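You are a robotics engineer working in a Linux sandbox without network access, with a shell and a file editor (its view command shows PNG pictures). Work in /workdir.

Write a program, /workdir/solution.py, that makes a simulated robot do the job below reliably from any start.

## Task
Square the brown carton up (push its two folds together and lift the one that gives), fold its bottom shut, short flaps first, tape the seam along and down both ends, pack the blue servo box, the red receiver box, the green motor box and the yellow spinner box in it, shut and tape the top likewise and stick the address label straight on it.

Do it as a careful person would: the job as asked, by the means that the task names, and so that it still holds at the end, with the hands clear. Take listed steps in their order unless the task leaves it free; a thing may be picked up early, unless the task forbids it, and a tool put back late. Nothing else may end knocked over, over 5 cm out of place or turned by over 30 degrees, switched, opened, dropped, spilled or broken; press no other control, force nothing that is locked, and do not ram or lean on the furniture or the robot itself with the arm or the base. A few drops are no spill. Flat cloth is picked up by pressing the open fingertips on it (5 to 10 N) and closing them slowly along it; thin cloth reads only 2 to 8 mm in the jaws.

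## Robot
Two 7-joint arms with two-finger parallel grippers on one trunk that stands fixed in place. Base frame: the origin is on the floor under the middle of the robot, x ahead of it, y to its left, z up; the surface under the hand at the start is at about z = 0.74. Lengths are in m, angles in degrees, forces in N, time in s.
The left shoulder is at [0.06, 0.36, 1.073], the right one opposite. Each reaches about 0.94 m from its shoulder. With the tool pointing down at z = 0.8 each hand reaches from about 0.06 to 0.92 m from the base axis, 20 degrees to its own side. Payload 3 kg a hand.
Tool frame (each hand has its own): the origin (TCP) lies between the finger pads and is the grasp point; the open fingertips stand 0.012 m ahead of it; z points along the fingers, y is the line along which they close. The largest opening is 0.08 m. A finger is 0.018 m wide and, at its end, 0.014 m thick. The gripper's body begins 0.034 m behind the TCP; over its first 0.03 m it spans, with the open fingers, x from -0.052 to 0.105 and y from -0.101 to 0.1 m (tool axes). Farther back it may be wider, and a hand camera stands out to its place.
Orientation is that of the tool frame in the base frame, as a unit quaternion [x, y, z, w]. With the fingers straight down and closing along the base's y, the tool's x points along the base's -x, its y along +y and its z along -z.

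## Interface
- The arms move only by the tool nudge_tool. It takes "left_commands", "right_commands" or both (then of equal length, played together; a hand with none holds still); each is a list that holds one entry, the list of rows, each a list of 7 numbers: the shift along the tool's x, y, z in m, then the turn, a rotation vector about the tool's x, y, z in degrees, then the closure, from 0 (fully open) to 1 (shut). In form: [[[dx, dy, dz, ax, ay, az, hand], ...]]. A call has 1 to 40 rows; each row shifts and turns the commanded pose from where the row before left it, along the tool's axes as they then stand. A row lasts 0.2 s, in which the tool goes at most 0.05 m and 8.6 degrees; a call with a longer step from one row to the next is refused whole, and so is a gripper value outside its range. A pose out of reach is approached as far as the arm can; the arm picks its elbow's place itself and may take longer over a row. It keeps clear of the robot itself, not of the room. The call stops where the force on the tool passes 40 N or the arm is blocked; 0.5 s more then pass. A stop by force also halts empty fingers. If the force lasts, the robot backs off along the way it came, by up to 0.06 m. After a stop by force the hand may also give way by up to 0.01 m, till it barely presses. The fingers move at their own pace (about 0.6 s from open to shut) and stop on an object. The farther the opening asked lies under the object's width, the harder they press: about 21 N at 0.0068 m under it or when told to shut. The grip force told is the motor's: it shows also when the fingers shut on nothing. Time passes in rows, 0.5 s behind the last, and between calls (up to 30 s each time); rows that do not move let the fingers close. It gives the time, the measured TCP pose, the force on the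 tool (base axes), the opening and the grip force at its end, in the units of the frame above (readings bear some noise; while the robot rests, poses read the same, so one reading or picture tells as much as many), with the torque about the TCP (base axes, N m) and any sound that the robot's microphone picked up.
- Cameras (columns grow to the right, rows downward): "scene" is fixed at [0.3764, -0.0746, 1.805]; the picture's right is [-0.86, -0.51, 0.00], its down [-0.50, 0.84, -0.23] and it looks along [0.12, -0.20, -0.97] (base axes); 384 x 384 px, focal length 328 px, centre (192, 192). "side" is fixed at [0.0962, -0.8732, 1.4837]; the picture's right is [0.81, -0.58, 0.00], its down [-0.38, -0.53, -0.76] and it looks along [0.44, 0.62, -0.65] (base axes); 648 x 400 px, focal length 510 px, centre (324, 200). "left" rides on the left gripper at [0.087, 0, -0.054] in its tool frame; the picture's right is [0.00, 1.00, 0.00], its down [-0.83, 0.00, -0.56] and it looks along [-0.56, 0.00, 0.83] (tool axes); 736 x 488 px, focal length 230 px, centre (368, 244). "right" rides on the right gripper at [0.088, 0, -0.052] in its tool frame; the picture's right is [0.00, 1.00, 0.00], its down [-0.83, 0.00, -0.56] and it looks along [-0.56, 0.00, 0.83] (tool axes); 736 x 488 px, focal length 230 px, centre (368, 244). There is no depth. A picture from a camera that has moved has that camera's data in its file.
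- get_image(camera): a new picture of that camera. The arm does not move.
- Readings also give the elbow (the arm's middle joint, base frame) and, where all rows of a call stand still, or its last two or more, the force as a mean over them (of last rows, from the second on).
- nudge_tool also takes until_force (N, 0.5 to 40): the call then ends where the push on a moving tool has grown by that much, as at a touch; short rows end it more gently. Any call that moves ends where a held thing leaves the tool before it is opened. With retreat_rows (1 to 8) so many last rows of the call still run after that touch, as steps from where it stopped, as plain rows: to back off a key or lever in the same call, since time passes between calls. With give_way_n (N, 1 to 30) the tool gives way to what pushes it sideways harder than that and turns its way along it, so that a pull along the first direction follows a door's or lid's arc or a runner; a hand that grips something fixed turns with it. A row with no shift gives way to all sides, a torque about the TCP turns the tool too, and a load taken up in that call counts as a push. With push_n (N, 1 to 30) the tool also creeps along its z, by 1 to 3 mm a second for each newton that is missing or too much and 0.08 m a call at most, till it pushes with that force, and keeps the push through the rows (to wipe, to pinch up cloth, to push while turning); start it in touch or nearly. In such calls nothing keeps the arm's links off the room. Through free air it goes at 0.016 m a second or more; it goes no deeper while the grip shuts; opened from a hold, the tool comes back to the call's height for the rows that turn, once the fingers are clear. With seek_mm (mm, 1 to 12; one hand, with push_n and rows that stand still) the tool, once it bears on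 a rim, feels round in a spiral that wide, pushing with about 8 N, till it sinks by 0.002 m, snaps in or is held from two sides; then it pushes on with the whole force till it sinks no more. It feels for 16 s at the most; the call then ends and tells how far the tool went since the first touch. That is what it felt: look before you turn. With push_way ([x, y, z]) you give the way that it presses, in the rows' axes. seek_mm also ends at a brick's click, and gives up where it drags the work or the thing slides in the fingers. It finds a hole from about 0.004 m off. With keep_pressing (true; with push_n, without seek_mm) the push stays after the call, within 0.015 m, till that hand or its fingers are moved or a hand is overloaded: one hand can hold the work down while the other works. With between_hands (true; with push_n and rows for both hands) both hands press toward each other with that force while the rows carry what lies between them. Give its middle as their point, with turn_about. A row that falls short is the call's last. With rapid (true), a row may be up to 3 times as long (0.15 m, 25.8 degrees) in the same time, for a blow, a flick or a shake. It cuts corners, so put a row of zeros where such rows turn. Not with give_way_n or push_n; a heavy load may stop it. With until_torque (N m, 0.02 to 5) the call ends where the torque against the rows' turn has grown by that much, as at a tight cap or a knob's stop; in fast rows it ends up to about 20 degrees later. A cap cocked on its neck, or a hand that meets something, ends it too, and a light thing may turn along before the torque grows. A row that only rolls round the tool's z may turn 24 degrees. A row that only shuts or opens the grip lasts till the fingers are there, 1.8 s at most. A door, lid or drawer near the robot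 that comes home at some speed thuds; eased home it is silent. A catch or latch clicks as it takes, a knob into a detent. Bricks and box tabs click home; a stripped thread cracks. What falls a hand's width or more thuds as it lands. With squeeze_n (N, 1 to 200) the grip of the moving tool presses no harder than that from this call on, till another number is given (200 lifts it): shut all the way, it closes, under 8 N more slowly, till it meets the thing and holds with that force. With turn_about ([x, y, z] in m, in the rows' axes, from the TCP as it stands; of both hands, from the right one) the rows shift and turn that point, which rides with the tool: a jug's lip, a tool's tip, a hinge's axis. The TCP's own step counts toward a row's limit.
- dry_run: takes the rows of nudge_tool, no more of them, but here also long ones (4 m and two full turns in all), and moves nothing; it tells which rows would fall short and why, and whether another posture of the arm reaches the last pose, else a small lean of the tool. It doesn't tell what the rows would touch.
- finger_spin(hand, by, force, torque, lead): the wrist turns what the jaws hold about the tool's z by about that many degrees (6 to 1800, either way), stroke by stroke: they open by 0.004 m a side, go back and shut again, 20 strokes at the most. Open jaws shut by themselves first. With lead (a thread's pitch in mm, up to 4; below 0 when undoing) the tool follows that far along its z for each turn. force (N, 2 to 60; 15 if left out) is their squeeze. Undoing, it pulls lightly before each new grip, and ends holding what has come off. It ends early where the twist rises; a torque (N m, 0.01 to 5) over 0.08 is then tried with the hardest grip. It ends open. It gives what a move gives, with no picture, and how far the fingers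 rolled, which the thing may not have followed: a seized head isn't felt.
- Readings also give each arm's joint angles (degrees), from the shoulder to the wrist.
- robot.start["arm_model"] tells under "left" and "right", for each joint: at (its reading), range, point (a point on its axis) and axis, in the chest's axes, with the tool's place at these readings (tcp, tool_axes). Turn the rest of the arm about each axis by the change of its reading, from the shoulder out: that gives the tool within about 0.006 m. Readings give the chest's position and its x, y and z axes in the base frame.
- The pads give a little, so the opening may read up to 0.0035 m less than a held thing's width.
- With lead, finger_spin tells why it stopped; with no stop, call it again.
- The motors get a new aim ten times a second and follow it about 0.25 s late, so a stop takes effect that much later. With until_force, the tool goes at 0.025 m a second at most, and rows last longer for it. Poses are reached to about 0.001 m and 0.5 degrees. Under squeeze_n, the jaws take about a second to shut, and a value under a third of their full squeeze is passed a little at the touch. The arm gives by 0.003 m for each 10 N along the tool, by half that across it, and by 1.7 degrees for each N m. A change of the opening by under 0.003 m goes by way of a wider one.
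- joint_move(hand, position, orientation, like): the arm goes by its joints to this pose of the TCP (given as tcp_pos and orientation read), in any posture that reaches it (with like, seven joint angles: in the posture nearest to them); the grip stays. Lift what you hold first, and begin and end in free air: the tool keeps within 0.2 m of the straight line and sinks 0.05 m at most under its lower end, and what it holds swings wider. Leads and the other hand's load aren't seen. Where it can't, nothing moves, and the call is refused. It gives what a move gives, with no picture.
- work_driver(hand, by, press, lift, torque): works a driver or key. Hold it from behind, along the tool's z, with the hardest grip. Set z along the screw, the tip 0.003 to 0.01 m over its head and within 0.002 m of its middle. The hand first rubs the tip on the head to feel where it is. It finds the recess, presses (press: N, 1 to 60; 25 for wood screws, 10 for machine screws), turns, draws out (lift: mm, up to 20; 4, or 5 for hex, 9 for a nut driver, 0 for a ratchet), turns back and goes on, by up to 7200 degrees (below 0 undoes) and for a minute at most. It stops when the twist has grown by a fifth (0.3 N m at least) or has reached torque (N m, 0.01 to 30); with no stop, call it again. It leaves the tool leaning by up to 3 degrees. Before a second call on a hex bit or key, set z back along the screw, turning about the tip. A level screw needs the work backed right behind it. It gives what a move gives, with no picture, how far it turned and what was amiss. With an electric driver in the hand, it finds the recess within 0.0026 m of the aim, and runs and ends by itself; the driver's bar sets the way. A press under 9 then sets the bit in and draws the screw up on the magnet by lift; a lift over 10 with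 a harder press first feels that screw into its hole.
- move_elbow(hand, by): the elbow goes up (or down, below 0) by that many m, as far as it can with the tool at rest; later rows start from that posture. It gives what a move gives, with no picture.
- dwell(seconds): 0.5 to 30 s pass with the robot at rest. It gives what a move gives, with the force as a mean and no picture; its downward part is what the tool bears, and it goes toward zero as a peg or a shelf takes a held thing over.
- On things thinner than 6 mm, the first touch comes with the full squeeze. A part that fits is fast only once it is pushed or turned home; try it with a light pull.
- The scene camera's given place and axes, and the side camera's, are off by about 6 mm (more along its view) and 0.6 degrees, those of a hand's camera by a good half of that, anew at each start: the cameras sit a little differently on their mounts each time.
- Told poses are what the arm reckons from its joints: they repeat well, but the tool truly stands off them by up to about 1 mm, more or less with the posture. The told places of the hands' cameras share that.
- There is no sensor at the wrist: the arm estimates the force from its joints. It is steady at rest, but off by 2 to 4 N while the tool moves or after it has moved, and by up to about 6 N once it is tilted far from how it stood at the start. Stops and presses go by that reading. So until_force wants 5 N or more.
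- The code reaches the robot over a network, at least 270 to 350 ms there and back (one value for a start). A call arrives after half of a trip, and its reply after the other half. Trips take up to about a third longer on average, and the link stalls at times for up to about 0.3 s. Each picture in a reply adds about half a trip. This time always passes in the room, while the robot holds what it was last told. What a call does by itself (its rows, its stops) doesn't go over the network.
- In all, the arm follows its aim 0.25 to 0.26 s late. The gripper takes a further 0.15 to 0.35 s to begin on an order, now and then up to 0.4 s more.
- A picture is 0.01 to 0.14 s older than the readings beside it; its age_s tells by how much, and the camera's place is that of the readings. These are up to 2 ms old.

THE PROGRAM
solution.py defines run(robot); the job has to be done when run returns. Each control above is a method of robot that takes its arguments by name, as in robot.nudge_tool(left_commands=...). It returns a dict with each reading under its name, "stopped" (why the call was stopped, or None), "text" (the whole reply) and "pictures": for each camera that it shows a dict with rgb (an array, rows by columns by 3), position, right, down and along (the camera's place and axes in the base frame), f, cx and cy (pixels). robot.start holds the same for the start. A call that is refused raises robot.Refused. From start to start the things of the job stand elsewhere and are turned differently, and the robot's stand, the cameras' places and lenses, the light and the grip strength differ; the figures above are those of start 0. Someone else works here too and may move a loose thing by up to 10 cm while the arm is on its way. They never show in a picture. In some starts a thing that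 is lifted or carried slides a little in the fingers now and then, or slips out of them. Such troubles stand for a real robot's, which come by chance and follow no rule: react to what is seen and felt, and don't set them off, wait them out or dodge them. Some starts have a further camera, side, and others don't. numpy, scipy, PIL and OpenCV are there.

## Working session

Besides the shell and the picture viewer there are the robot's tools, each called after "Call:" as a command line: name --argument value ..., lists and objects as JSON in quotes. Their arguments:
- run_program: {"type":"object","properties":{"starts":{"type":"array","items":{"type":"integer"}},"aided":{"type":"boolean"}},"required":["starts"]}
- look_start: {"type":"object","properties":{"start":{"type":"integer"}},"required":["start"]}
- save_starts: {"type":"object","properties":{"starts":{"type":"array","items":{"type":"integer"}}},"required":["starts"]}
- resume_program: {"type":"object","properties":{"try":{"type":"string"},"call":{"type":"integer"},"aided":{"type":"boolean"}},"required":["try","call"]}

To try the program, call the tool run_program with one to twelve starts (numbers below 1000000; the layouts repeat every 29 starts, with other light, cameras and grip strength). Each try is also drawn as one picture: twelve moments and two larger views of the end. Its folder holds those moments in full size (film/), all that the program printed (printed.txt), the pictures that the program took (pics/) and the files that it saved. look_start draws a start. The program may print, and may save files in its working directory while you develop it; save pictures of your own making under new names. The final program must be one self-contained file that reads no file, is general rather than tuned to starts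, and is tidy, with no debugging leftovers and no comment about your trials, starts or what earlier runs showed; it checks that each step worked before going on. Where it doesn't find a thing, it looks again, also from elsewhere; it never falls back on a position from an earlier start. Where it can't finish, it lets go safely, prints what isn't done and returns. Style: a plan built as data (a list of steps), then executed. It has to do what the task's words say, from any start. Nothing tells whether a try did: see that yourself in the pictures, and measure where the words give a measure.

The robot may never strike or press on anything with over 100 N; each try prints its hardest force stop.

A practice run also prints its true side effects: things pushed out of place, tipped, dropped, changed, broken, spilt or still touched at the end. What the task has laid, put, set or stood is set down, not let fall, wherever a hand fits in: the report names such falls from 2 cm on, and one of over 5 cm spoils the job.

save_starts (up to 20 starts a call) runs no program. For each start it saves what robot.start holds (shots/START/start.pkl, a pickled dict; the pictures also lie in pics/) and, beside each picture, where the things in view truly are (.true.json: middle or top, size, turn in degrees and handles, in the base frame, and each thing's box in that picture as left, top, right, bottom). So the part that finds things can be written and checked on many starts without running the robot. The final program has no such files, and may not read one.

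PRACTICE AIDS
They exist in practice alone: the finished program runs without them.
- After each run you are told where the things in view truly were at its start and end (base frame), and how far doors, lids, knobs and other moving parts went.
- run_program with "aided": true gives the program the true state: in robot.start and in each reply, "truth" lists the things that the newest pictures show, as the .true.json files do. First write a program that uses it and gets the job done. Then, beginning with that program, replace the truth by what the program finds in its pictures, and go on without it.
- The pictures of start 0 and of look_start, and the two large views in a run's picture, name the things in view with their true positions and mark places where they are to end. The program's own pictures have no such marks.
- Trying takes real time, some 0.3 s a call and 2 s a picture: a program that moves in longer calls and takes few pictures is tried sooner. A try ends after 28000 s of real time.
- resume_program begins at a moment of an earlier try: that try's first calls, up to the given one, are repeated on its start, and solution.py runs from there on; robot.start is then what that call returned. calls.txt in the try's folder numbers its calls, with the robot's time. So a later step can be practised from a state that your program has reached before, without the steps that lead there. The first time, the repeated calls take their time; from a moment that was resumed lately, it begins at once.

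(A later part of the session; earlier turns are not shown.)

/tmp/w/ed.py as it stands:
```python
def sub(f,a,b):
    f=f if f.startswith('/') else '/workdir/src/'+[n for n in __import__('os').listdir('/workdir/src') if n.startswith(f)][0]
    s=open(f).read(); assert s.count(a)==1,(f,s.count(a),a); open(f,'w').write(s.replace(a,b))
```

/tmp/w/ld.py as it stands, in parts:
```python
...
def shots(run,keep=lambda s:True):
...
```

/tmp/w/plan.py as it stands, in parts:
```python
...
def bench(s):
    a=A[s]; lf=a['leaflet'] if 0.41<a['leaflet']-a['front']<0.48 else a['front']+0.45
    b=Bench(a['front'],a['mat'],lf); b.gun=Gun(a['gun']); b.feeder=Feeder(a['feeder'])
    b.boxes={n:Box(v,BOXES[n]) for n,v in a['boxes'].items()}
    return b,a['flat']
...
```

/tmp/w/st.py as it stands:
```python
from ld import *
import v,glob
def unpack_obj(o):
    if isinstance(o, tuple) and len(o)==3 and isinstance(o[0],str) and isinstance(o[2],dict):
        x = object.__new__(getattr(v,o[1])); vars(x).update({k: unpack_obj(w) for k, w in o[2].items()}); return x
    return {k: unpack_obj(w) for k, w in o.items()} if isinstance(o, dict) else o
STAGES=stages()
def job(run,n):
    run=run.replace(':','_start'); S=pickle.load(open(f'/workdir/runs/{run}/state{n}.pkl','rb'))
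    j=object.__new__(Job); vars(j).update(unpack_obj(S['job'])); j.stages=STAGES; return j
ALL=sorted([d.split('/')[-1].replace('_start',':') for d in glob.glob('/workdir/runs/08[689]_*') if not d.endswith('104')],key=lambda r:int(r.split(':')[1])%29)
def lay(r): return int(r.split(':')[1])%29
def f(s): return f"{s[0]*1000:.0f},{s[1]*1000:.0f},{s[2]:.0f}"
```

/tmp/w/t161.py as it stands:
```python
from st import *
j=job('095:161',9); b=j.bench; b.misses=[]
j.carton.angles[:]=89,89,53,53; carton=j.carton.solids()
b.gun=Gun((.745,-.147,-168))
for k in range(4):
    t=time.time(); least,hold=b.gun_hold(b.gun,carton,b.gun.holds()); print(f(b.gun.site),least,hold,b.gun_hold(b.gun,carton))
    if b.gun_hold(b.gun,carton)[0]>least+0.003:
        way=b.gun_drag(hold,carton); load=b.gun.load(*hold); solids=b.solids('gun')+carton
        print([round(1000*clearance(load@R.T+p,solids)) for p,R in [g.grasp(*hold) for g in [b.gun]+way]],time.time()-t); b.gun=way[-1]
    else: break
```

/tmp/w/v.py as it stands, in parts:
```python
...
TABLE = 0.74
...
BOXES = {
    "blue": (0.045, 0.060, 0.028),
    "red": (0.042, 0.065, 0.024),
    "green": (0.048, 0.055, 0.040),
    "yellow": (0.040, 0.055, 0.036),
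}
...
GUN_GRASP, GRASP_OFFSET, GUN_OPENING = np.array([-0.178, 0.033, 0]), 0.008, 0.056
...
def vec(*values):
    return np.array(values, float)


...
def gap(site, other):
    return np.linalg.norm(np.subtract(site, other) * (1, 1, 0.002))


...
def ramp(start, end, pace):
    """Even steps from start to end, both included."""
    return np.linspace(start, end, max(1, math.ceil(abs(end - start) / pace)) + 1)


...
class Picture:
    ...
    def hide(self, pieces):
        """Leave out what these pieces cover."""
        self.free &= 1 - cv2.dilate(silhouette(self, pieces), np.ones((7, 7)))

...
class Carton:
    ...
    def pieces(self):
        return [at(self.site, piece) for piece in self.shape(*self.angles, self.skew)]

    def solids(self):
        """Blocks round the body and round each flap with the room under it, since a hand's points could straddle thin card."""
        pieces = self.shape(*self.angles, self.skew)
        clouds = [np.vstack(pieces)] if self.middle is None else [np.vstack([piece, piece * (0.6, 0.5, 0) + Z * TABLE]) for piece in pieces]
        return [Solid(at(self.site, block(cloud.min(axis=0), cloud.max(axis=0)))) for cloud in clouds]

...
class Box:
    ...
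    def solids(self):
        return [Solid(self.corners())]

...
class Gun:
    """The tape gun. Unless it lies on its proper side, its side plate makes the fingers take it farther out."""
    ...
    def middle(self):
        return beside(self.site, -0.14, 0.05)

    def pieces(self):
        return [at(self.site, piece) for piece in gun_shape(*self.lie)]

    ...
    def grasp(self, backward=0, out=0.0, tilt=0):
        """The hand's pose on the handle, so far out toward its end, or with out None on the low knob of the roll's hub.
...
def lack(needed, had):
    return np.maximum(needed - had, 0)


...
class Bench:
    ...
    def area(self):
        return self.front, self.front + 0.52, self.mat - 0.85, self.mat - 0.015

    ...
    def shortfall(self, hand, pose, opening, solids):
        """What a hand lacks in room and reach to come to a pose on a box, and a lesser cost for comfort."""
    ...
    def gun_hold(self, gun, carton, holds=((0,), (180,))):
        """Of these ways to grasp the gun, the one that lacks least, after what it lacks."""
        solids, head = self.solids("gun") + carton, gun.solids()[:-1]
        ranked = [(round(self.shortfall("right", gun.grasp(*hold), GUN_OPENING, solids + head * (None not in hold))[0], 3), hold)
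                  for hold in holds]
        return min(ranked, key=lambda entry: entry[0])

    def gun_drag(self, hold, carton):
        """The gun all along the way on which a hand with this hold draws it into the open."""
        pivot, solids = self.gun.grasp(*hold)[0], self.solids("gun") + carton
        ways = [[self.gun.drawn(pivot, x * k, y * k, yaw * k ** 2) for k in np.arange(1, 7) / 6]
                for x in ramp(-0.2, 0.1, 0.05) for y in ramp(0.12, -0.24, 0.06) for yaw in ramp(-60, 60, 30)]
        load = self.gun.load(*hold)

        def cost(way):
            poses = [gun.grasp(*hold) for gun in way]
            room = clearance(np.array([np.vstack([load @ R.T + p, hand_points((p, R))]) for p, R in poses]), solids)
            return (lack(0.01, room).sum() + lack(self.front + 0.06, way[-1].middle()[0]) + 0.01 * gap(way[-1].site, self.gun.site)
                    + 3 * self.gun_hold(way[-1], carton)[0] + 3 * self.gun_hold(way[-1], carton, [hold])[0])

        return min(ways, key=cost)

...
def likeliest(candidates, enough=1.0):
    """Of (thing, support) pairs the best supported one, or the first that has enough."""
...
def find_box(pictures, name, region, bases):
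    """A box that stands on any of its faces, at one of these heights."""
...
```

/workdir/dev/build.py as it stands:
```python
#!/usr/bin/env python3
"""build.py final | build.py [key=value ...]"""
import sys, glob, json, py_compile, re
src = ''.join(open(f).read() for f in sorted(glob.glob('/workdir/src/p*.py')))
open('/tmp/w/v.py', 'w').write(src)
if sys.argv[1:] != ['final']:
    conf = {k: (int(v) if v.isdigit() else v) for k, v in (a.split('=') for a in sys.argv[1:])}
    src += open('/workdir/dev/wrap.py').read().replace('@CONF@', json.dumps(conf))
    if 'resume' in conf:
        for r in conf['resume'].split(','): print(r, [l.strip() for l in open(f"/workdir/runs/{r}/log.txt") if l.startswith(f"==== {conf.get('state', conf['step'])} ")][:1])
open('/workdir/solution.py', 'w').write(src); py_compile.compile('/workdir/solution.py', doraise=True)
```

```bash
cd /tmp/w; python3 - <<'E'
from ed import sub
sub('p4', '''        solids, head = self.solids("gun") + carton, gun.solids()[:-1]
        ranked = [(round(self.shortfall("right", gun.grasp(*hold), GUN_OPENING, solids + head * (None not in hold))[0], 3), hold)
                  for hold in holds]
''', '''        solids = self.solids("gun") + carton + gun.solids()[:-1]
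        ranked = [(round(self.shortfall("right", gun.grasp(*hold), GUN_OPENING, solids)[0], 3), hold) for hold in holds]
''')
sub('p4', '''yaw * k ** 2) for k in np.arange(1, 7) / 6]''', '''yaw * k ** 2) for k in np.arange(1, 13) / 12]''')
sub('p4', '''            return (lack(0.01, room).sum() + lack(self.front + 0.06, way[-1].middle()[0]) + 0.01 * gap(way[-1].site, self.gun.site)
                    + 3 * self.gun_hold(way[-1], carton)[0] + 3 * self.gun_hold(way[-1], carton, [hold])[0])
''', '''            return (6 * lack(0.01, room).mean() + 20 * lack(0, room[4:]).max() + lack(self.front + 0.06, way[-1].middle()[0])
                    + 0.01 * gap(way[-1].site, self.gun.site)
                    + 3 * self.gun_hold(way[-1], carton)[0] + 3 * self.gun_hold(way[-1], carton, [hold])[0])
''')
sub('p4', '''for y in ramp(0.12, -0.24, 0.06) for yaw''', '''for y in (0.12, 0.06, 0.02, 0, -0.02, -0.06, -0.12, -0.18, -0.24) for yaw''')
E
python3 /workdir/dev/build.py attempts=7 >/dev/null; python3 t161.py; cat > t2.py <<'E'
from st import *
j=job('095:161',9); b=j.bench
P=shots('096:161'); print([(p.meta['n'],p.meta['who']) for p in P][:22])
S=[p for p in P if 'take_stock' in p.meta['who']][:8]
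near, far, right, left = b.area()
for name in BOXES:
  for pl in [((near - 0.02, far, right, left), [TABLE]), ((near, far, left, left + 0.05), [TABLE + 0.003])]:
    bx,s=find_box(S,name,*pl); print(name,f(bx.site),bx.size,round(s,2))
E
python3 t2.py
```

```text
745,-147,-168 0.011 (0, None, 16) (np.float64(0.139), (0,))
[-12, -11, -8, -6, -3, 0, -5, 2, 0, -5, -1, 12, 23] 4.814508438110352
697,-443,-108 0.0 (180, 0.045, 15) (np.float64(0.006), (180,))
[23, 29, 32, 36, 39, 38, 37, 36, 34, 33, 32, 31, 30] 4.545313596725464
711,-563,-108 0.0 (180, 0, 0) (np.float64(0.0), (180,))
[(126, 'see_carton:1514'), (127, 'see_carton:1514'), (129, 'take_stock:1481'), (130, 'take_stock:1481'), (132, 'take_stock:1481'), (133, 'take_stock:1481'), (135, 'take_stock:1481'), (136, 'take_stock:1481'), (138, 'take_stock:1481'), (139, 'take_stock:1481'), (141, 'look_over:1463'), (143, 'look_over:1463'), (149, 'home_in:1537'), (151, 'home_in:1537'), (164, 'see_carton:1514'), (165, 'see_carton:1514'), (167, 'take_stock:1481'), (168, 'take_stock:1481'), (170, 'take_stock:1481'), (171, 'take_stock:1481'), (173, 'take_stock:1481'), (174, 'take_stock:1481')]
blue 498,-45,-0 (0.045, 0.06, 0.028) 0.63
blue 972,98,30 (0.045, 0.06, 0.028) 0.0
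red 701,-16,0 (0.042, 0.065, 0.024) 0.63
red 695,46,182 (0.042, 0.065, 0.024) 0.04
green 604,2,126 (0.048, 0.055, 0.04) 0.66
green 585,95,90 (0.048, 0.055, 0.04) 0.2
yellow 557,-712,1 (0.04, 0.055, 0.036) 0.38
yellow 462,102,301 (0.04, 0.055, 0.036) 0.24
```

```bash
cd /tmp/w; python3 - <<'E'
from ed import sub
sub('p4', '''+ 20 * lack(0, room[4:]).max()''', '''+ 60 * lack(0, room[4:]).max()''')
sub('p5', '''    """A box that may lie on something. The mat's rim is searched apart, since its colour could outdo the box's."""
    near, far, right, left = bench.area()
    places = [((near - 0.02, far, right, left), TABLE + vec(0, 0.02, 0.04, 0.075, 0.115)), ((near, far, left, left + 0.05), [TABLE + 0.003])]
    return likeliest((find_box(pictures, name, *place) for place in places), 0.6)
''', '''    """A box that may lie on something. The mat's rim counts less, since the mat and its cloths share the boxes' colours."""
    near, far, right, left = bench.area()
    on_table = find_box(pictures, name, (near - 0.02, far, right, left), TABLE + vec(0, 0.02, 0.04, 0.075, 0.115))
    on_mat, support = find_box(pictures, name, (near, far, left, left + 0.05), [TABLE + 0.003])
    return likeliest([on_table, (on_mat, support - 0.15)])
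''')
E
python3 /workdir/dev/build.py attempts=7 >/dev/null; python3 t161.py; cat >> t2.py <<'E'
j.carton.angles[:]=89,89,53,53
for p in S: p.hide(j.carton.pieces()); p.hide(Gun((.745,-.147,-168)).pieces())
C=[p for p in P if p.meta['n'] in (141,143)]; print([np.round(p.eye,2) for p in C])
for Q in (S,C,S+C):
  for pl in [((near - 0.02, far, right, left), TABLE + vec(0, 0.02, 0.04, 0.075, 0.115)), ((near, far, left, left + 0.05), [TABLE + 0.003])]:
    bx,s=find_box(Q,'yellow',*pl); print(len(Q),f(bx.site),bx.size,bx.base,round(s,2))
E
python3 t2.py | tail -7
```

```text
745,-147,-168 0.011 (0, None, 16) (np.float64(0.139), (0,))
[-12, -7, -8, -5, -2, 2, 7, 13, 13, 15, 10, 4, -2] 4.517082214355469
674,-207,-168 0.011 (0, None, -8) (np.float64(0.035), (0,))
[-2, -1, 0, 1, 3, 4, 5, 6, 8, 9, 11, 13, 15] 4.5083794593811035
688,-187,-168 0.011 (0, None, 0) (np.float64(0.053), (0,))
[15, 12, 12, 14, 16, 18, 20, 19, 17, 15, 13, 11, 6] 4.536444425582886
616,-167,-168 0.011 (0, None, 0) (np.float64(0.024), (0,))
[6, 8, 10, 12, 14, 15, 16, 17, 18, 16, 14, 13, 11] 4.754990339279175
[array([0.32, 0.05, 1.09]), array([0.32, 0.15, 1.09])]
8 557,-715,0 (0.04, 0.055, 0.036) 0.74 0.35
8 462,102,301 (0.04, 0.055, 0.036) 0.743 0.3
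2 710,-109,125 (0.04, 0.055, 0.036) 0.855 0.3
2 454,94,191 (0.04, 0.055, 0.036) 0.743 0.27
10 557,-715,0 (0.04, 0.055, 0.036) 0.74 0.31
10 462,102,300 (0.04, 0.055, 0.036) 0.743 0.25
```

```bash
cd /tmp/w; Q=1 ./c 095 158 1 8 1 200; ./c 095 156 3 14 1 200; ./c 095 156 1 6 16 200 | grep -v "draw_off\|take_stock"
```

```text
[48] nudge see_carton:1487 t109 |L 406,-269,963 F0,0,-0 w80.0 q34,39,34,87,-24,57,6 |R 500,-501,963 F-2,-1,-4 w80.0 q-12,-4,-6,140,4,47,-134
   SEE 462,-308 y-3.7 a3 sk0 q0.77 err 0.8,0.3 y0.3 true 2
   peak 23 
==== 3 push its folds together and lift the one that gives after call 50 cpu 25
[51] nudge take_folds:1644 t121 |L 471,-180,854 F-0,-1,1 w0.0 q19,44,37,99,-30,43,-24 |R 445,-545,875 F-2,1,-3 w80.0 q-18,5,-12,144,28,44,-49
   FIT card 460,-310 -4.0 q0.51 d -2,-2 -0.2
[54] nudge take_folds:1646 t124 |L 470,-180,762 F-1,0,1 w0.0 q24,53,31,97,-35,36,-22 |R 447,-544,783 F-1,0,-2 w80.0 q-20,20,-8,141,40,34,-60
[55] nudge take_folds:1647 t126 |L 470,-185,754 F-0,1,1 w0.0 q25,54,30,95,-35,36,-22 |R 446,-539,775 F-1,2,-2 w80.0 q-20,22,-7,141,41,33,-61 STOP stopped in row 7 (left hand): the force on the tool pa
   TROUBLE Trouble('stopped in row 7 (left hand): the force on the tool passed its limit at 40 N (the readings are from after the stop); the commanded pose is no
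   peak 4 

   STOCK front 0.446 mat -0.030 leaflet 0.896 carton 550,-312,1 gun 817,-758,20 [0.    0.    0.769] feeder 806,-139,-10 blue 795,-633,180 h28 z740 red 491,-723,-0 h24 z740 green 798,-245,181 h40 z740 
   peak 7 
==== 9 tape the bottom after call 212 cpu 82
[213] nudge shift_carton:1772 t572 |L 549,-170,1038 F3,2,-1 w0.0 |R 553,-453,1039 F-1,1,2 w0.0
   FIT card 550,-310 4.6 q0.46 d -0,1 3.7
[216] nudge shift_carton:1774 t576 |L 548,-212,886 F3,2,0 w0.0 |R 552,-410,886 F0,-0,3 w0.0
[217] nudge shift_carton:1775 t578 |L 550,-218,890 F4,8,-2 w0.0 |R 552,-405,891 F0,-6,2 w0.0 ## C[545,-236,870 y-177 t90] 
[218] nudge shift_carton:1776 t580 |L 558,-217,890 F3,8,-1 w0.0 |R 572,-404,891 F-0,-7,1 w0.0 ## C[554,-235,870 y-173 t89] 
[219] nudge shift_carton:1777 t582 |L 555,-212,887 F4,1,-0 w0.0 |R 573,-408,886 F-0,0,2 w0.0 ## C[552,-234,866 y-173 t90] 
[220] nudge shift_carton:1778 t584 |L 552,-170,1040 F4,1,-1 w0.0 |R 577,-450,1040 F-0,0,1 w0.0
[221] nudge see_carton:1487 t592 |L 520,-199,1112 F2,0,-1 w79.8 |R 610,-421,1112 F-0,-0,-1 w79.6
   SEE 564,-308 y6.8 a19,85,84,59 sk1 q0.59 err -0.6,2.2 y-0.2 true 89,90,53,53
[224] nudge shut_long_flaps:1751 t598 |L 620,-224,1057 F2,-0,-1 w0.0 |R 638,-375,1057 F1,-1,2 w0.0
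   FIT card 563,-304 9.0 q0.36 d -2,3 2.2
   TROUBLE Trouble('the carton seems to have moved')
   peak 9 

[54] nudge home_in:1513 t126 |R 711,-92,806 F0,-0,1 w77.4
   FIT yellow 710,-94 162.1 q0.46 d -1,-1 -0.2
[56] nudge home_in:1513 t129 |R 710,-94,775 F0,-1,1 w77.4
[57] nudge pick:1525 t131 |R 710,-94,776 F0,-1,0 w52.1 ## yel[710,-94,758 y-18 t1] 
[58] nudge pick:1529 t132 |R 710,-94,821 F-0,-1,1 w52.1 ## yel[710,-95,803 y-18 t1] 
[59] nudge bring:1535 t136 |R 708,-129,821 F1,-1,1 w0.0 STOP stopped in row 14 (right hand): the held thing left the tool <heard: thud> ## yel[710,-130,758 y0 t0] 
   TROUBLE Trouble('stopped in row 14 (right hand): the held thing left the tool')
   peak 5 {'lying': [0.54, -0.3, 0.0], 'bottom up': [0.565, -0.31, 5.0], 'top up': [0.555, -0.315, 5.0]}
==== 99 find the things again after call 59 cpu 26
[60] nudge let_go:2061 t138 |L 350,349,1100 F3,-1,-1 w80.0 |R 708,-129,821 F1,-1,1 w0.0
[68] nudge see_carton:1487 t161 |L 508,-284,964 F2,1,-1 w80.0 |R 639,-569,964 F0,0,-1 w80.0
   SEE 595,-379 y-1.8 a3 sk0 q0.87 err 1.2,0.5 y0.2 true 2
```

```bash
cd /tmp/w; cp -r /workdir/src src_097; python3 /workdir/dev/build.py attempts=7
```

```text
(no output)
```

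Call:
run_program --starts '[174,175,176,178,180,181,182,183,184,186]' --aided true

```text
start 174: the program ran to its end; ended at 1200 s after 464 calls; force stops 0; side effects: none; picture: runs/097_start174/film.png
truly, at the start (base frame, m): brown carton middle [0.53, -0.314, 0.742], turned -112.0 degrees; blue servo box middle [0.617, 0.014, 0.754], turned -11.0 degrees; brown carton inside top [0.488, -0.297, 0.818], turned -112.0 degrees; red receiver box middle [0.419, -0.001, 0.752], turned -63.0 degrees; green motor box middle [0.431, -0.121, 0.76], turned -125.0 degrees; yellow spinner box middle [0.526, -0.017, 0.758], turned 164.0 degrees; address label middle [0.74, -0.131, 0.815], turned -69.0 degrees; grey sock middle [0.705, 0.125, 0.771], its own corners (two of the hem, then the upper outer ends) [[0.659, 0.146, 0.743], [0.695, 0.106, 0.754], [0.713, 0.134, 0.741], [0.73, 0.18, 0.742]], the middle of its top edge [0.713, 0.138, 0.83], 22% lying open; grey sock middle [0.561, 0.13, 0.769], its own corners (two of the hem, then the upper outer ends) [[0.535, 0.094, 0.745], [0.59, 0.146, 0.749], [0.548, 0.165, 0.75], [0.593, 0.171, 0.75]], the middle of its top edge [0.559, 0.091, 0.775], 21% lying open; brown carton back wall middle [0.474, -0.453, 0.751], turned to 178.0 degrees (shut 90.0, open 0.0); brown carton back bottom flap middle [0.391, -0.42, 0.751], turned to 0.0 degrees (shut 90.0, open 0.0); brown carton right wall middle [0.462, -0.481, 0.744], turned to 2.0 degrees (shut 90.0, open 0.0); brown carton back top flap middle [0.556, -0.486, 0.751], turned to 0.0 degrees (shut 90.0, open 0.0); label feeder middle [0.764, -0.122, 0.777], turned -69.0 degrees; brown carton right bottom flap middle [0.384, -0.449, 0.744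], turned to -0.0 degrees (shut 90.0, open 0.0); brown carton right top flap middle [0.541, -0.513, 0.744], turned to -0.0 degrees (shut 90.0, open 0.0)
truly, at the end (base frame, m): brown carton middle [0.56, -0.244, 0.793], turned 5.0 degrees; blue servo box middle [0.559, -0.285, 0.758], turned -176.0 degrees; brown carton inside top [0.567, -0.32, 0.748], turned 5.0 degrees; red receiver box middle [0.566, -0.353, 0.759], turned -85.0 degrees; green motor box middle [0.567, -0.351, 0.791], turned -175.0 degrees; yellow spinner box middle [0.56, -0.291, 0.79], turned 4.0 degrees; address label middle [0.565, -0.285, 0.845], turned 95.0 degrees; brown carton back top flap middle [0.564, -0.36, 0.843], turned to 90.0 degrees (shut 90.0, open 0.0); yellow polishing cloth middle [0.383, 0.151, 0.763], its own corners [[0.463, 0.175, 0.743], [0.442, 0.101, 0.75], [0.402, 0.095, 0.741], [0.357, 0.234, 0.742]], 22% lying open; red tape gun middle [0.634, -0.644, 0.769], turned 7.0 degrees; brown carton left top flap middle [0.495, -0.328, 0.839], turned to 89.9 degrees (shut 90.0, open 0.0); brown carton back wall middle [0.567, -0.398, 0.792], turned to 87.7 degrees (shut 90.0, open 0.0); brown carton left wall middle [0.457, -0.33, 0.792], turned to 92.3 degrees (shut 90.0, open 0.0); brown carton front top flap middle [0.563, -0.282, 0.843], turned to 90.2 degrees (shut 90.0, open 0.0); red terry cloth middle [0.627, 0.303, 0.76], its own corners [[0.617, 0.329, 0.743], [0.731, 0.328, 0.743], [0.74, 0.3, 0.743], [0.545, 0.37, 0.743]], 26% lying open; brown carton right top flap middle [0.632, -0.313, 0.839], turned to 89.9 degrees (shut 90.0, open 0.0)
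truly, parts that move: brown carton back wall turns from 90 (shut) to 0 (open) degrees: 178 at the start, 45 to 178 on the way, 87.7 at the end; brown carton back bottom flap turns from 90 (shut) to 0 (open) degrees: 0 at the start, 0 to 90.3 on the way, 89.9 at the end; brown carton right wall turns from 90 (shut) to 0 (open) degrees: 2 at the start, 2 to 135 on the way, 92.3 at the end; brown carton back top flap turns from 90 (shut) to 0 (open) degrees: 0 at the start, -121 to 90.3 on the way, 90 at the end; brown carton right bottom flap turns from 90 (shut) to 0 (open) degrees: -0 at the start, -0 to 150.2 on the way, 89.7 at the end; brown carton right top flap turns from 90 (shut) to 0 (open) degrees: -0 at the start, -24.2 to 150.2 on the way, 89.9 at the end; brown carton front top flap turns from 90 (shut) to 0 (open) degrees: 0 at the start, -124.2 to 90.3 on the way, 90.2 at the end; brown carton left bottom flap turns from 90 (shut) to 0 (open) degrees: 0 at the start, 0 to 150.7 on the way, 89.7 at the end
While trying to pack the red receiver box: the red box isn't where it was
The carton is packed, taped and labelled.

start 175: the program ran to its end; ended at 1190 s after 470 calls; force stops 1, the hardest at 40 N; side effects: none; picture: runs/097_start175/film.png
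truly, at the start (base frame, m): brown carton middle [0.538, -0.269, 0.742], turned -90.0 degrees; blue servo box middle [0.547, -0.08, 0.754], turned -88.0 degrees; brown carton inside top [0.494, -0.269, 0.818], turned -90.0 degrees; red receiver box middle [0.746, -0.027, 0.752], turned 109.0 degrees; green motor box middle [0.644, 0.008, 0.76], turned -89.0 degrees; yellow spinner box middle [0.544, 0.011, 0.758], turned -60.0 degrees; address label middle [0.743, -0.144, 0.815], turned -90.0 degrees; grey sock middle [0.561, 0.13, 0.769], its own corners (two of the hem, then the upper outer ends) [[0.535, 0.095, 0.745], [0.59, 0.147, 0.749], [0.548, 0.166, 0.75], [0.593, 0.171, 0.75]], the middle of its top edge [0.559, 0.091, 0.775], 21% lying open; grey sock middle [0.705, 0.126, 0.771], its own corners (two of the hem, then the upper outer ends) [[0.659, 0.146, 0.743], [0.695, 0.106, 0.754], [0.713, 0.134, 0.741], [0.73, 0.181, 0.742]], the middle of its top edge [0.713, 0.139, 0.83], 22% lying open; red terry cloth middle [0.627, 0.304, 0.76], its own corners [[0.617, 0.329, 0.743], [0.731, 0.328, 0.743], [0.74, 0.3, 0.743], [0.544, 0.37, 0.743]], 26% lying open; brown carton back bottom flap middle [0.449, -0.419, 0.751], turned to 0.0 degrees (shut 90.0, open 0.0); yellow polishing cloth middle [0.383, 0.151, 0.763], its own corners [[0.462, 0.175, 0.743], [0.442, 0.101, 0.75], [0.401, 0.096, 0.741], [0.357, 0.234, 0.742]], 22% lying open; brown carton front bottom flap middle [0.449, -0.269, 0.742], turned to 0.0 degrees (shut 90.0, open 0.0); brown carton left bottom flap middle [0.453, -0.239, 0.748], turned to 0.0 degrees (shut 90.0, open 0.0); brown carton right bottom flap middle [0.453, -0.449, 0.744], turned to -0.0 degrees (shut 90.0, open 0.0);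 brown carton back wall middle [0.538, -0.419, 0.751], turned to 178.0 degrees (shut 90.0, open 0.0)
truly, at the end (base frame, m): brown carton middle [0.547, -0.237, 0.792], turned 0.0 degrees; blue servo box middle [0.545, -0.283, 0.759], turned 92.0 degrees; brown carton inside top [0.547, -0.314, 0.748], turned 0.0 degrees; red receiver box middle [0.543, -0.346, 0.757], turned 88.0 degrees; green motor box middle [0.541, -0.35, 0.789], turned -92.0 degrees; yellow spinner box middle [0.545, -0.282, 0.791], turned -89.0 degrees; address label middle [0.55, -0.277, 0.845], turned 88.0 degrees; red tape gun middle [0.586, -0.663, 0.769], turned 10.0 degrees; brown carton back top flap middle [0.54, -0.352, 0.843], turned to 90.0 degrees (shut 90.0, open 0.0); yellow polishing cloth middle [0.383, 0.151, 0.763], its own corners [[0.462, 0.175, 0.743], [0.442, 0.101, 0.75], [0.401, 0.096, 0.741], [0.357, 0.234, 0.742]], 22% lying open; brown carton back wall middle [0.54, -0.391, 0.792], turned to 87.6 degrees (shut 90.0, open 0.0); brown carton left top flap middle [0.475, -0.315, 0.839], turned to 90.0 degrees (shut 90.0, open 0.0); brown carton left wall middle [0.436, -0.313, 0.792], turned to 92.4 degrees (shut 90.0, open 0.0); brown carton right top flap middle [0.612, -0.312, 0.839], turned to 90.0 degrees (shut 90.0, open 0.0); red terry cloth middle [0.627, 0.304, 0.76], its own corners [[0.617, 0.329, 0.743], [0.731, 0.328, 0.743], [0.74, 0.3, 0.743], [0.544, 0.37, 0.743]], 26% lying open; brown carton front top flap middle [0.547, -0.275, 0.843], turned to 90.3 degrees (shut 90.0, open 0.0)
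truly, parts that move: brown carton back bottom flap turns from 90 (shut) to 0 (open) degrees: 0 at the start, 0 to 90.3 on the way, 90 at the end; brown carton front bottom flap turns from 90 (shut) to 0 (open) degrees: 0 at the start, 0 to 90.3 on the way, 90 at the end; brown carton left bottom flap turns from 90 (shut) to 0 (open) degrees: 0 at the start, 0 to 153.2 on the way, 89.7 at the end; brown carton right bottom flap turns from 90 (shut) to 0 (open) degrees: -0 at the start, -0 to 152.4 on the way, 89.7 at the end; brown carton back wall turns from 90 (shut) to 0 (open) degrees: 178 at the start, 45 to 178 on the way, 87.6 at the end; brown carton right wall turns from 90 (shut) to 0 (open) degrees: 2 at the start, 2 to 135 on the way, 92.4 at the end; brown carton right top flap turns from 90 (shut) to 0 (open) degrees: -0 at the start, -21.7 to 148 on the way, 90 at the end; brown carton back top flap turns from 90 (shut) to 0 (open) degrees: 0 at the start, -120 to 90.3 on the way, 90 at the end
While trying to push its folds together and lift the one that gives: stopped in row 7 (left hand): the force on the tool passed its limit at 40 N (the readings are from after the stop); the commanded pose is now the measured one
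While trying to spread the top's long flaps: the carton seems to have moved
The carton is packed, taped and labelled.

start 176: the program ran to its end; ended at 1121 s after 424 calls; force stops 0; side effects: none; picture: runs/097_start176/film.png
truly, at the start (base frame, m): brown carton middle [0.495, -0.365, 0.742], turned -102.0 degrees; blue servo box middle [0.445, -0.037, 0.754], turned 117.0 degrees; brown carton inside top [0.451, -0.356, 0.818], turned -102.0 degrees; red receiver box middle [0.423, -0.156, 0.752], turned 101.0 degrees; green motor box middle [0.53, -0.148, 0.76], turned -72.0 degrees; yellow spinner box middle [0.638, -0.076, 0.758], turned -167.0 degrees; address label middle [0.737, -0.165, 0.815], turned -93.0 degrees; brown carton back wall middle [0.465, -0.512, 0.751], turned to 178.0 degrees (shut 90.0, open 0.0); brown carton back bottom flap middle [0.378, -0.494, 0.751], turned to 0.0 degrees (shut 90.0, open 0.0); brown carton back top flap middle [0.552, -0.53, 0.751], turned to 0.0 degrees (shut 90.0, open 0.0); brown carton front bottom flap middle [0.408, -0.348, 0.742], turned to 0.0 degrees (shut 90.0, open 0.0); brown carton left wall middle [0.501, -0.336, 0.748], turned to 2.0 degrees (shut 90.0, open 0.0); brown carton left bottom flap middle [0.417, -0.319, 0.748], turned to 0.0 degrees (shut 90.0, open 0.0); brown carton front top flap middle [0.582, -0.383, 0.742], turned to 0.0 degrees (shut 90.0, open 0.0); red tape gun middle [0.583, -0.686, 0.769], turned 1.0 degrees; brown carton left top flap middle [0.584, -0.353, 0.748], turned to 0.0 degrees (shut 90.0, open 0.0)
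truly, at the end (base frame, m): brown carton middle [0.534, -0.234, 0.793], turned 3.0 degrees; blue servo box middle [0.534, -0.276, 0.758], turned -87.0 degrees; brown carton inside top [0.538, -0.31, 0.748], turned 3.0 degrees; red receiver box middle [0.536, -0.348, 0.755], turned -177.0 degrees; green motor box middle [0.536, -0.343, 0.787], turned 3.0 degrees; yellow spinner box middle [0.533, -0.281, 0.79], turned 3.0 degrees; address label middle [0.539, -0.268, 0.845], turned 92.0 degrees; red tape gun middle [0.585, -0.688, 0.769], turned 1.0 degrees; brown carton back top flap middle [0.533, -0.349, 0.843], turned to 90.0 degrees (shut 90.0, open 0.0); brown carton back wall middle [0.535, -0.387, 0.792], turned to 87.7 degrees (shut 90.0, open 0.0); brown carton left top flap middle [0.466, -0.316, 0.839], turned to 89.9 degrees (shut 90.0, open 0.0); yellow polishing cloth middle [0.383, 0.101, 0.763], its own corners [[0.463, 0.125, 0.743], [0.442, 0.051, 0.75], [0.402, 0.046, 0.741], [0.357, 0.184, 0.742]], 22% lying open; brown carton left wall middle [0.428, -0.316, 0.792], turned to 92.3 degrees (shut 90.0, open 0.0); brown carton right top flap middle [0.603, -0.305, 0.839], turned to 89.9 degrees (shut 90.0, open 0.0); brown carton front top flap middle [0.536, -0.272, 0.843], turned to 90.2 degrees (shut 90.0, open 0.0); red terry cloth middle [0.627, 0.254, 0.76], its own corners [[0.617, 0.279, 0.743], [0.731, 0.278, 0.743], [0.74, 0.25, 0.743], [0.544, 0.32, 0.743]], 26% lying open
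truly, parts that move: brown carton back wall turns from 90 (shut) to 0 (open) degrees: 178 at the start, 45 to 178 on the way, 87.7 at the end; brown carton back bottom flap turns from 90 (shut) to 0 (open) degrees: 0 at the start, 0 to 90.3 on the way, 89.9 at the end; brown carton back top flap turns from 90 (shut) to 0 (open) degrees: 0 at the start, -120.2 to 90.3 on the way, 90 at the end; brown carton front bottom flap turns from 90 (shut) to 0 (open) degrees: 0 at the start, -0.1 to 90.3 on the way, 89.9 at the end; brown carton left wall turns from 90 (shut) to 0 (open) degrees: 2 at the start, 2 to 135 on the way, 92.3 at the end; brown carton left bottom flap turns from 90 (shut) to 0 (open) degrees: 0 at the start, 0 to 151.3 on the way, 89.7 at the end; brown carton front top flap turns from 90 (shut) to 0 (open) degrees: 0 at the start, -122.9 to 90.3 on the way, 90.2 at the end; brown carton left top flap turns from 90 (shut) to 0 (open) degrees: 0 at the start, -72.7 to 148.6 on the way, 89.9 at the end
The carton is packed, taped and labelled.

start 178: the program ran to its end; ended at 1130 s after 437 calls; force stops 0; side effects: none; picture: runs/097_start178/film.png
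truly, at the start (base frame, m): brown carton middle [0.534, -0.374, 0.742], turned -77.0 degrees; blue servo box middle [0.671, -0.114, 0.754], turned 22.0 degrees; brown carton inside top [0.49, -0.384, 0.818], turned -77.0 degrees; red receiver box middle [0.479, -0.192, 0.752], turned -135.0 degrees; green motor box middle [0.59, -0.209, 0.76], turned 124.0 degrees; yellow spinner box middle [0.547, -0.111, 0.758], turned -78.0 degrees; address label middle [0.767, -0.169, 0.815], turned -92.0 degrees; grey sock middle [0.561, 0.03, 0.769], its own corners (two of the hem, then the upper outer ends) [[0.535, -0.005, 0.745], [0.59, 0.047, 0.749], [0.548, 0.066, 0.75], [0.593, 0.071, 0.75]], the middle of its top edge [0.559, -0.009, 0.775], 21% lying open; yellow polishing cloth middle [0.383, 0.051, 0.763], its own corners [[0.463, 0.075, 0.743], [0.442, 0.001, 0.75], [0.402, -0.004, 0.741], [0.357, 0.134, 0.742]], 22% lying open; grey sock middle [0.705, 0.026, 0.771], its own corners (two of the hem, then the upper outer ends) [[0.659, 0.046, 0.743], [0.695, 0.006, 0.754], [0.713, 0.034, 0.741], [0.73, 0.081, 0.742]], the middle of its top edge [0.713, 0.039, 0.83], 22% lying open; brown carton left bottom flap middle [0.444, -0.364, 0.748], turned to 0.0 degrees (shut 90.0, open 0.0); brown carton front bottom flap middle [0.447, -0.394, 0.742], turned to 0.0 degrees (shut 90.0, open 0.0); brown carton back bottom flap middle [0.481, -0.54, 0.751], turned to 0.0 degrees (shut 90.0, open 0.0); brown carton left wall middle [0.527, -0.345, 0.748], turned to 2.0 degrees (shut 90.0, open 0.0); red terry cloth middle [0.627, 0.204, 0.76], its own corners [[0.617, 0.229, 0.743], [0.731, 0.228, 0.743], [0.74, 0.2, 0.743], [0.545, 0.27, 0.743]], 26% lying open; brown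 carton right bottom flap middle [0.492, -0.569, 0.744], turned to -0.0 degrees (shut 90.0, open 0.0)
truly, at the end (base frame, m): brown carton middle [0.544, -0.224, 0.793], turned 5.0 degrees; blue servo box middle [0.543, -0.269, 0.758], turned -175.0 degrees; brown carton inside top [0.55, -0.301, 0.748], turned 5.0 degrees; red receiver box middle [0.549, -0.335, 0.755], turned -175.0 degrees; green motor box middle [0.549, -0.332, 0.787], turned -174.0 degrees; yellow spinner box middle [0.541, -0.267, 0.79], turned 94.0 degrees; address label middle [0.55, -0.265, 0.845], turned 93.0 degrees; red tape gun middle [0.612, -0.722, 0.769], turned 32.0 degrees; brown carton back top flap middle [0.547, -0.34, 0.843], turned to 90.0 degrees (shut 90.0, open 0.0); brown carton back wall middle [0.55, -0.378, 0.792], turned to 87.7 degrees (shut 90.0, open 0.0); brown carton left top flap middle [0.478, -0.308, 0.839], turned to 89.9 degrees (shut 90.0, open 0.0); brown carton left wall middle [0.44, -0.31, 0.792], turned to 92.3 degrees (shut 90.0, open 0.0); brown carton right top flap middle [0.615, -0.294, 0.839], turned to 89.9 degrees (shut 90.0, open 0.0); brown carton front top flap middle [0.547, -0.263, 0.843], turned to 90.2 degrees (shut 90.0, open 0.0)
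truly, parts that move: brown carton left bottom flap turns from 90 (shut) to 0 (open) degrees: 0 at the start, 0 to 151.2 on the way, 89.7 at the end; brown carton front bottom flap turns from 90 (shut) to 0 (open) degrees: 0 at the start, 0 to 90.3 on the way, 89.9 at the end; brown carton back bottom flap turns from 90 (shut) to 0 (open) degrees: 0 at the start, 0 to 90.3 on the way, 89.9 at the end; brown carton left wall turns from 90 (shut) to 0 (open) degrees: 2 at the start, 2 to 135 on the way, 92.3 at the end; brown carton right bottom flap turns from 90 (shut) to 0 (open) degrees: -0 at the start, -0 to 151.6 on the way, 89.7 at the end; brown carton back wall turns from 90 (shut) to 0 (open) degrees: 178 at the start, 45 to 178 on the way, 87.7 at the end; brown carton right wall turns from 90 (shut) to 0 (open) degrees: 2 at the start, 2 to 135 on the way, 92.3 at the end; brown carton back top flap turns from 90 (shut) to 0 (open) degrees: 0 at the start, -119.9 to 90.3 on the way, 90 at the end
The carton is packed, taped and labelled.

start 180: the program ran to its end; ended at 1083 s after 410 calls; force stops 0; side effects: none; picture: runs/097_start180/film.png
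truly, at the start (base frame, m): brown carton middle [0.457, -0.225, 0.742], turned -85.0 degrees; blue servo box middle [0.725, 0.003, 0.754], turned 53.0 degrees; brown carton inside top [0.413, -0.229, 0.818], turned -85.0 degrees; red receiver box middle [0.42, -0.009, 0.752], turned -119.0 degrees; green motor box middle [0.552, -0.023, 0.76], turned 125.0 degrees; yellow spinner box middle [0.666, -0.088, 0.758], turned -110.0 degrees; address label middle [0.781, -0.125, 0.815], turned -104.0 degrees; grey sock middle [0.561, 0.13, 0.769], its own corners (two of the hem, then the upper outer ends) [[0.535, 0.095, 0.745], [0.59, 0.147, 0.749], [0.548, 0.166, 0.75], [0.593, 0.171, 0.75]], the middle of its top edge [0.559, 0.091, 0.775], 21% lying open; grey sock middle [0.705, 0.126, 0.771], its own corners (two of the hem, then the upper outer ends) [[0.659, 0.146, 0.743], [0.695, 0.106, 0.754], [0.713, 0.134, 0.741], [0.73, 0.181, 0.742]], the middle of its top edge [0.713, 0.139, 0.83], 22% lying open; red terry cloth middle [0.627, 0.304, 0.76], its own corners [[0.617, 0.329, 0.743], [0.731, 0.328, 0.743], [0.74, 0.3, 0.743], [0.544, 0.37, 0.743]], 26% lying open; yellow polishing cloth middle [0.383, 0.151, 0.763], its own corners [[0.462, 0.175, 0.743], [0.442, 0.101, 0.75], [0.401, 0.096, 0.741], [0.357, 0.234, 0.742]], 22% lying open; brown carton back wall middle [0.471, -0.374, 0.751], turned to 178.0 degrees (shut 90.0, open 0.0); brown carton back top flap middle [0.56, -0.366, 0.751], turned to 0.0 degrees (shut 90.0, open 0.0); brown carton right wall middle [0.474, -0.405, 0.744], turned to 2.0 degrees (shut 90.0, open 0.0); brown carton back bottom flap middle [0.383, -0.383, 0.751], turned to 0.0 degrees (shut 90.0, open 0.0); brown carton right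 top flap middle [0.559, -0.396, 0.744], turned to -0.0 degrees (shut 90.0, open 0.0)
truly, at the end (base frame, m): brown carton middle [0.531, -0.235, 0.793], turned 6.0 degrees; blue servo box middle [0.532, -0.277, 0.758], turned 8.0 degrees; brown carton inside top [0.539, -0.311, 0.748], turned 6.0 degrees; red receiver box middle [0.54, -0.346, 0.755], turned 6.0 degrees; yellow spinner box middle [0.532, -0.28, 0.79], turned 7.0 degrees; address label middle [0.535, -0.276, 0.845], turned 96.0 degrees; red tape gun middle [0.606, -0.643, 0.769], turned -2.0 degrees; brown carton back top flap middle [0.538, -0.35, 0.843], turned to 90.0 degrees (shut 90.0, open 0.0); yellow polishing cloth middle [0.383, 0.151, 0.763], its own corners [[0.462, 0.175, 0.743], [0.442, 0.101, 0.75], [0.401, 0.096, 0.741], [0.357, 0.234, 0.742]], 22% lying open; brown carton back wall middle [0.542, -0.388, 0.792], turned to 88.3 degrees (shut 90.0, open 0.0); brown carton left top flap middle [0.468, -0.32, 0.839], turned to 89.9 degrees (shut 90.0, open 0.0); brown carton left wall middle [0.43, -0.323, 0.792], turned to 91.7 degrees (shut 90.0, open 0.0); brown carton right top flap middle [0.605, -0.304, 0.839], turned to 89.9 degrees (shut 90.0, open 0.0); brown carton front top flap middle [0.535, -0.273, 0.843], turned to 90.3 degrees (shut 90.0, open 0.0); red terry cloth middle [0.627, 0.304, 0.76], its own corners [[0.617, 0.329, 0.743], [0.731, 0.328, 0.743], [0.74, 0.3, 0.743], [0.544, 0.37, 0.743]], 26% lying open
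truly, parts that move: brown carton back wall turns from 90 (shut) to 0 (open) degrees: 178 at the start, 45 to 178 on the way, 88.3 at the end; brown carton back top flap turns from 90 (shut) to 0 (open) degrees: 0 at the start, -120.5 to 90.3 on the way, 90 at the end; brown carton right wall turns from 90 (shut) to 0 (open) degrees: 2 at the start, 2 to 135 on the way, 91.7 at the end; brown carton back bottom flap turns from 90 (shut) to 0 (open) degrees: 0 at the start, 0 to 90.3 on the way, 89.9 at the end; brown carton right top flap turns from 90 (shut) to 0 (open) degrees: -0 at the start, -20 to 151 on the way, 89.9 at the end; brown carton right bottom flap turns from 90 (shut) to 0 (open) degrees: -0 at the start, -0 to 151.2 on the way, 89.7 at the end; brown carton left top flap turns from 90 (shut) to 0 (open) degrees: 0 at the start, -73.7 to 147.3 on the way, 89.9 at the end; brown carton front top flap turns from 90 (shut) to 0 (open) degrees: 0 at the start, -124.3 to 90.3 on the way, 90.3 at the end
The carton is packed, taped and labelled.

start 181: the program ran to its end; ended at 1111 s after 424 calls; force stops 0; side effects: none; picture: runs/097_start181/film.png
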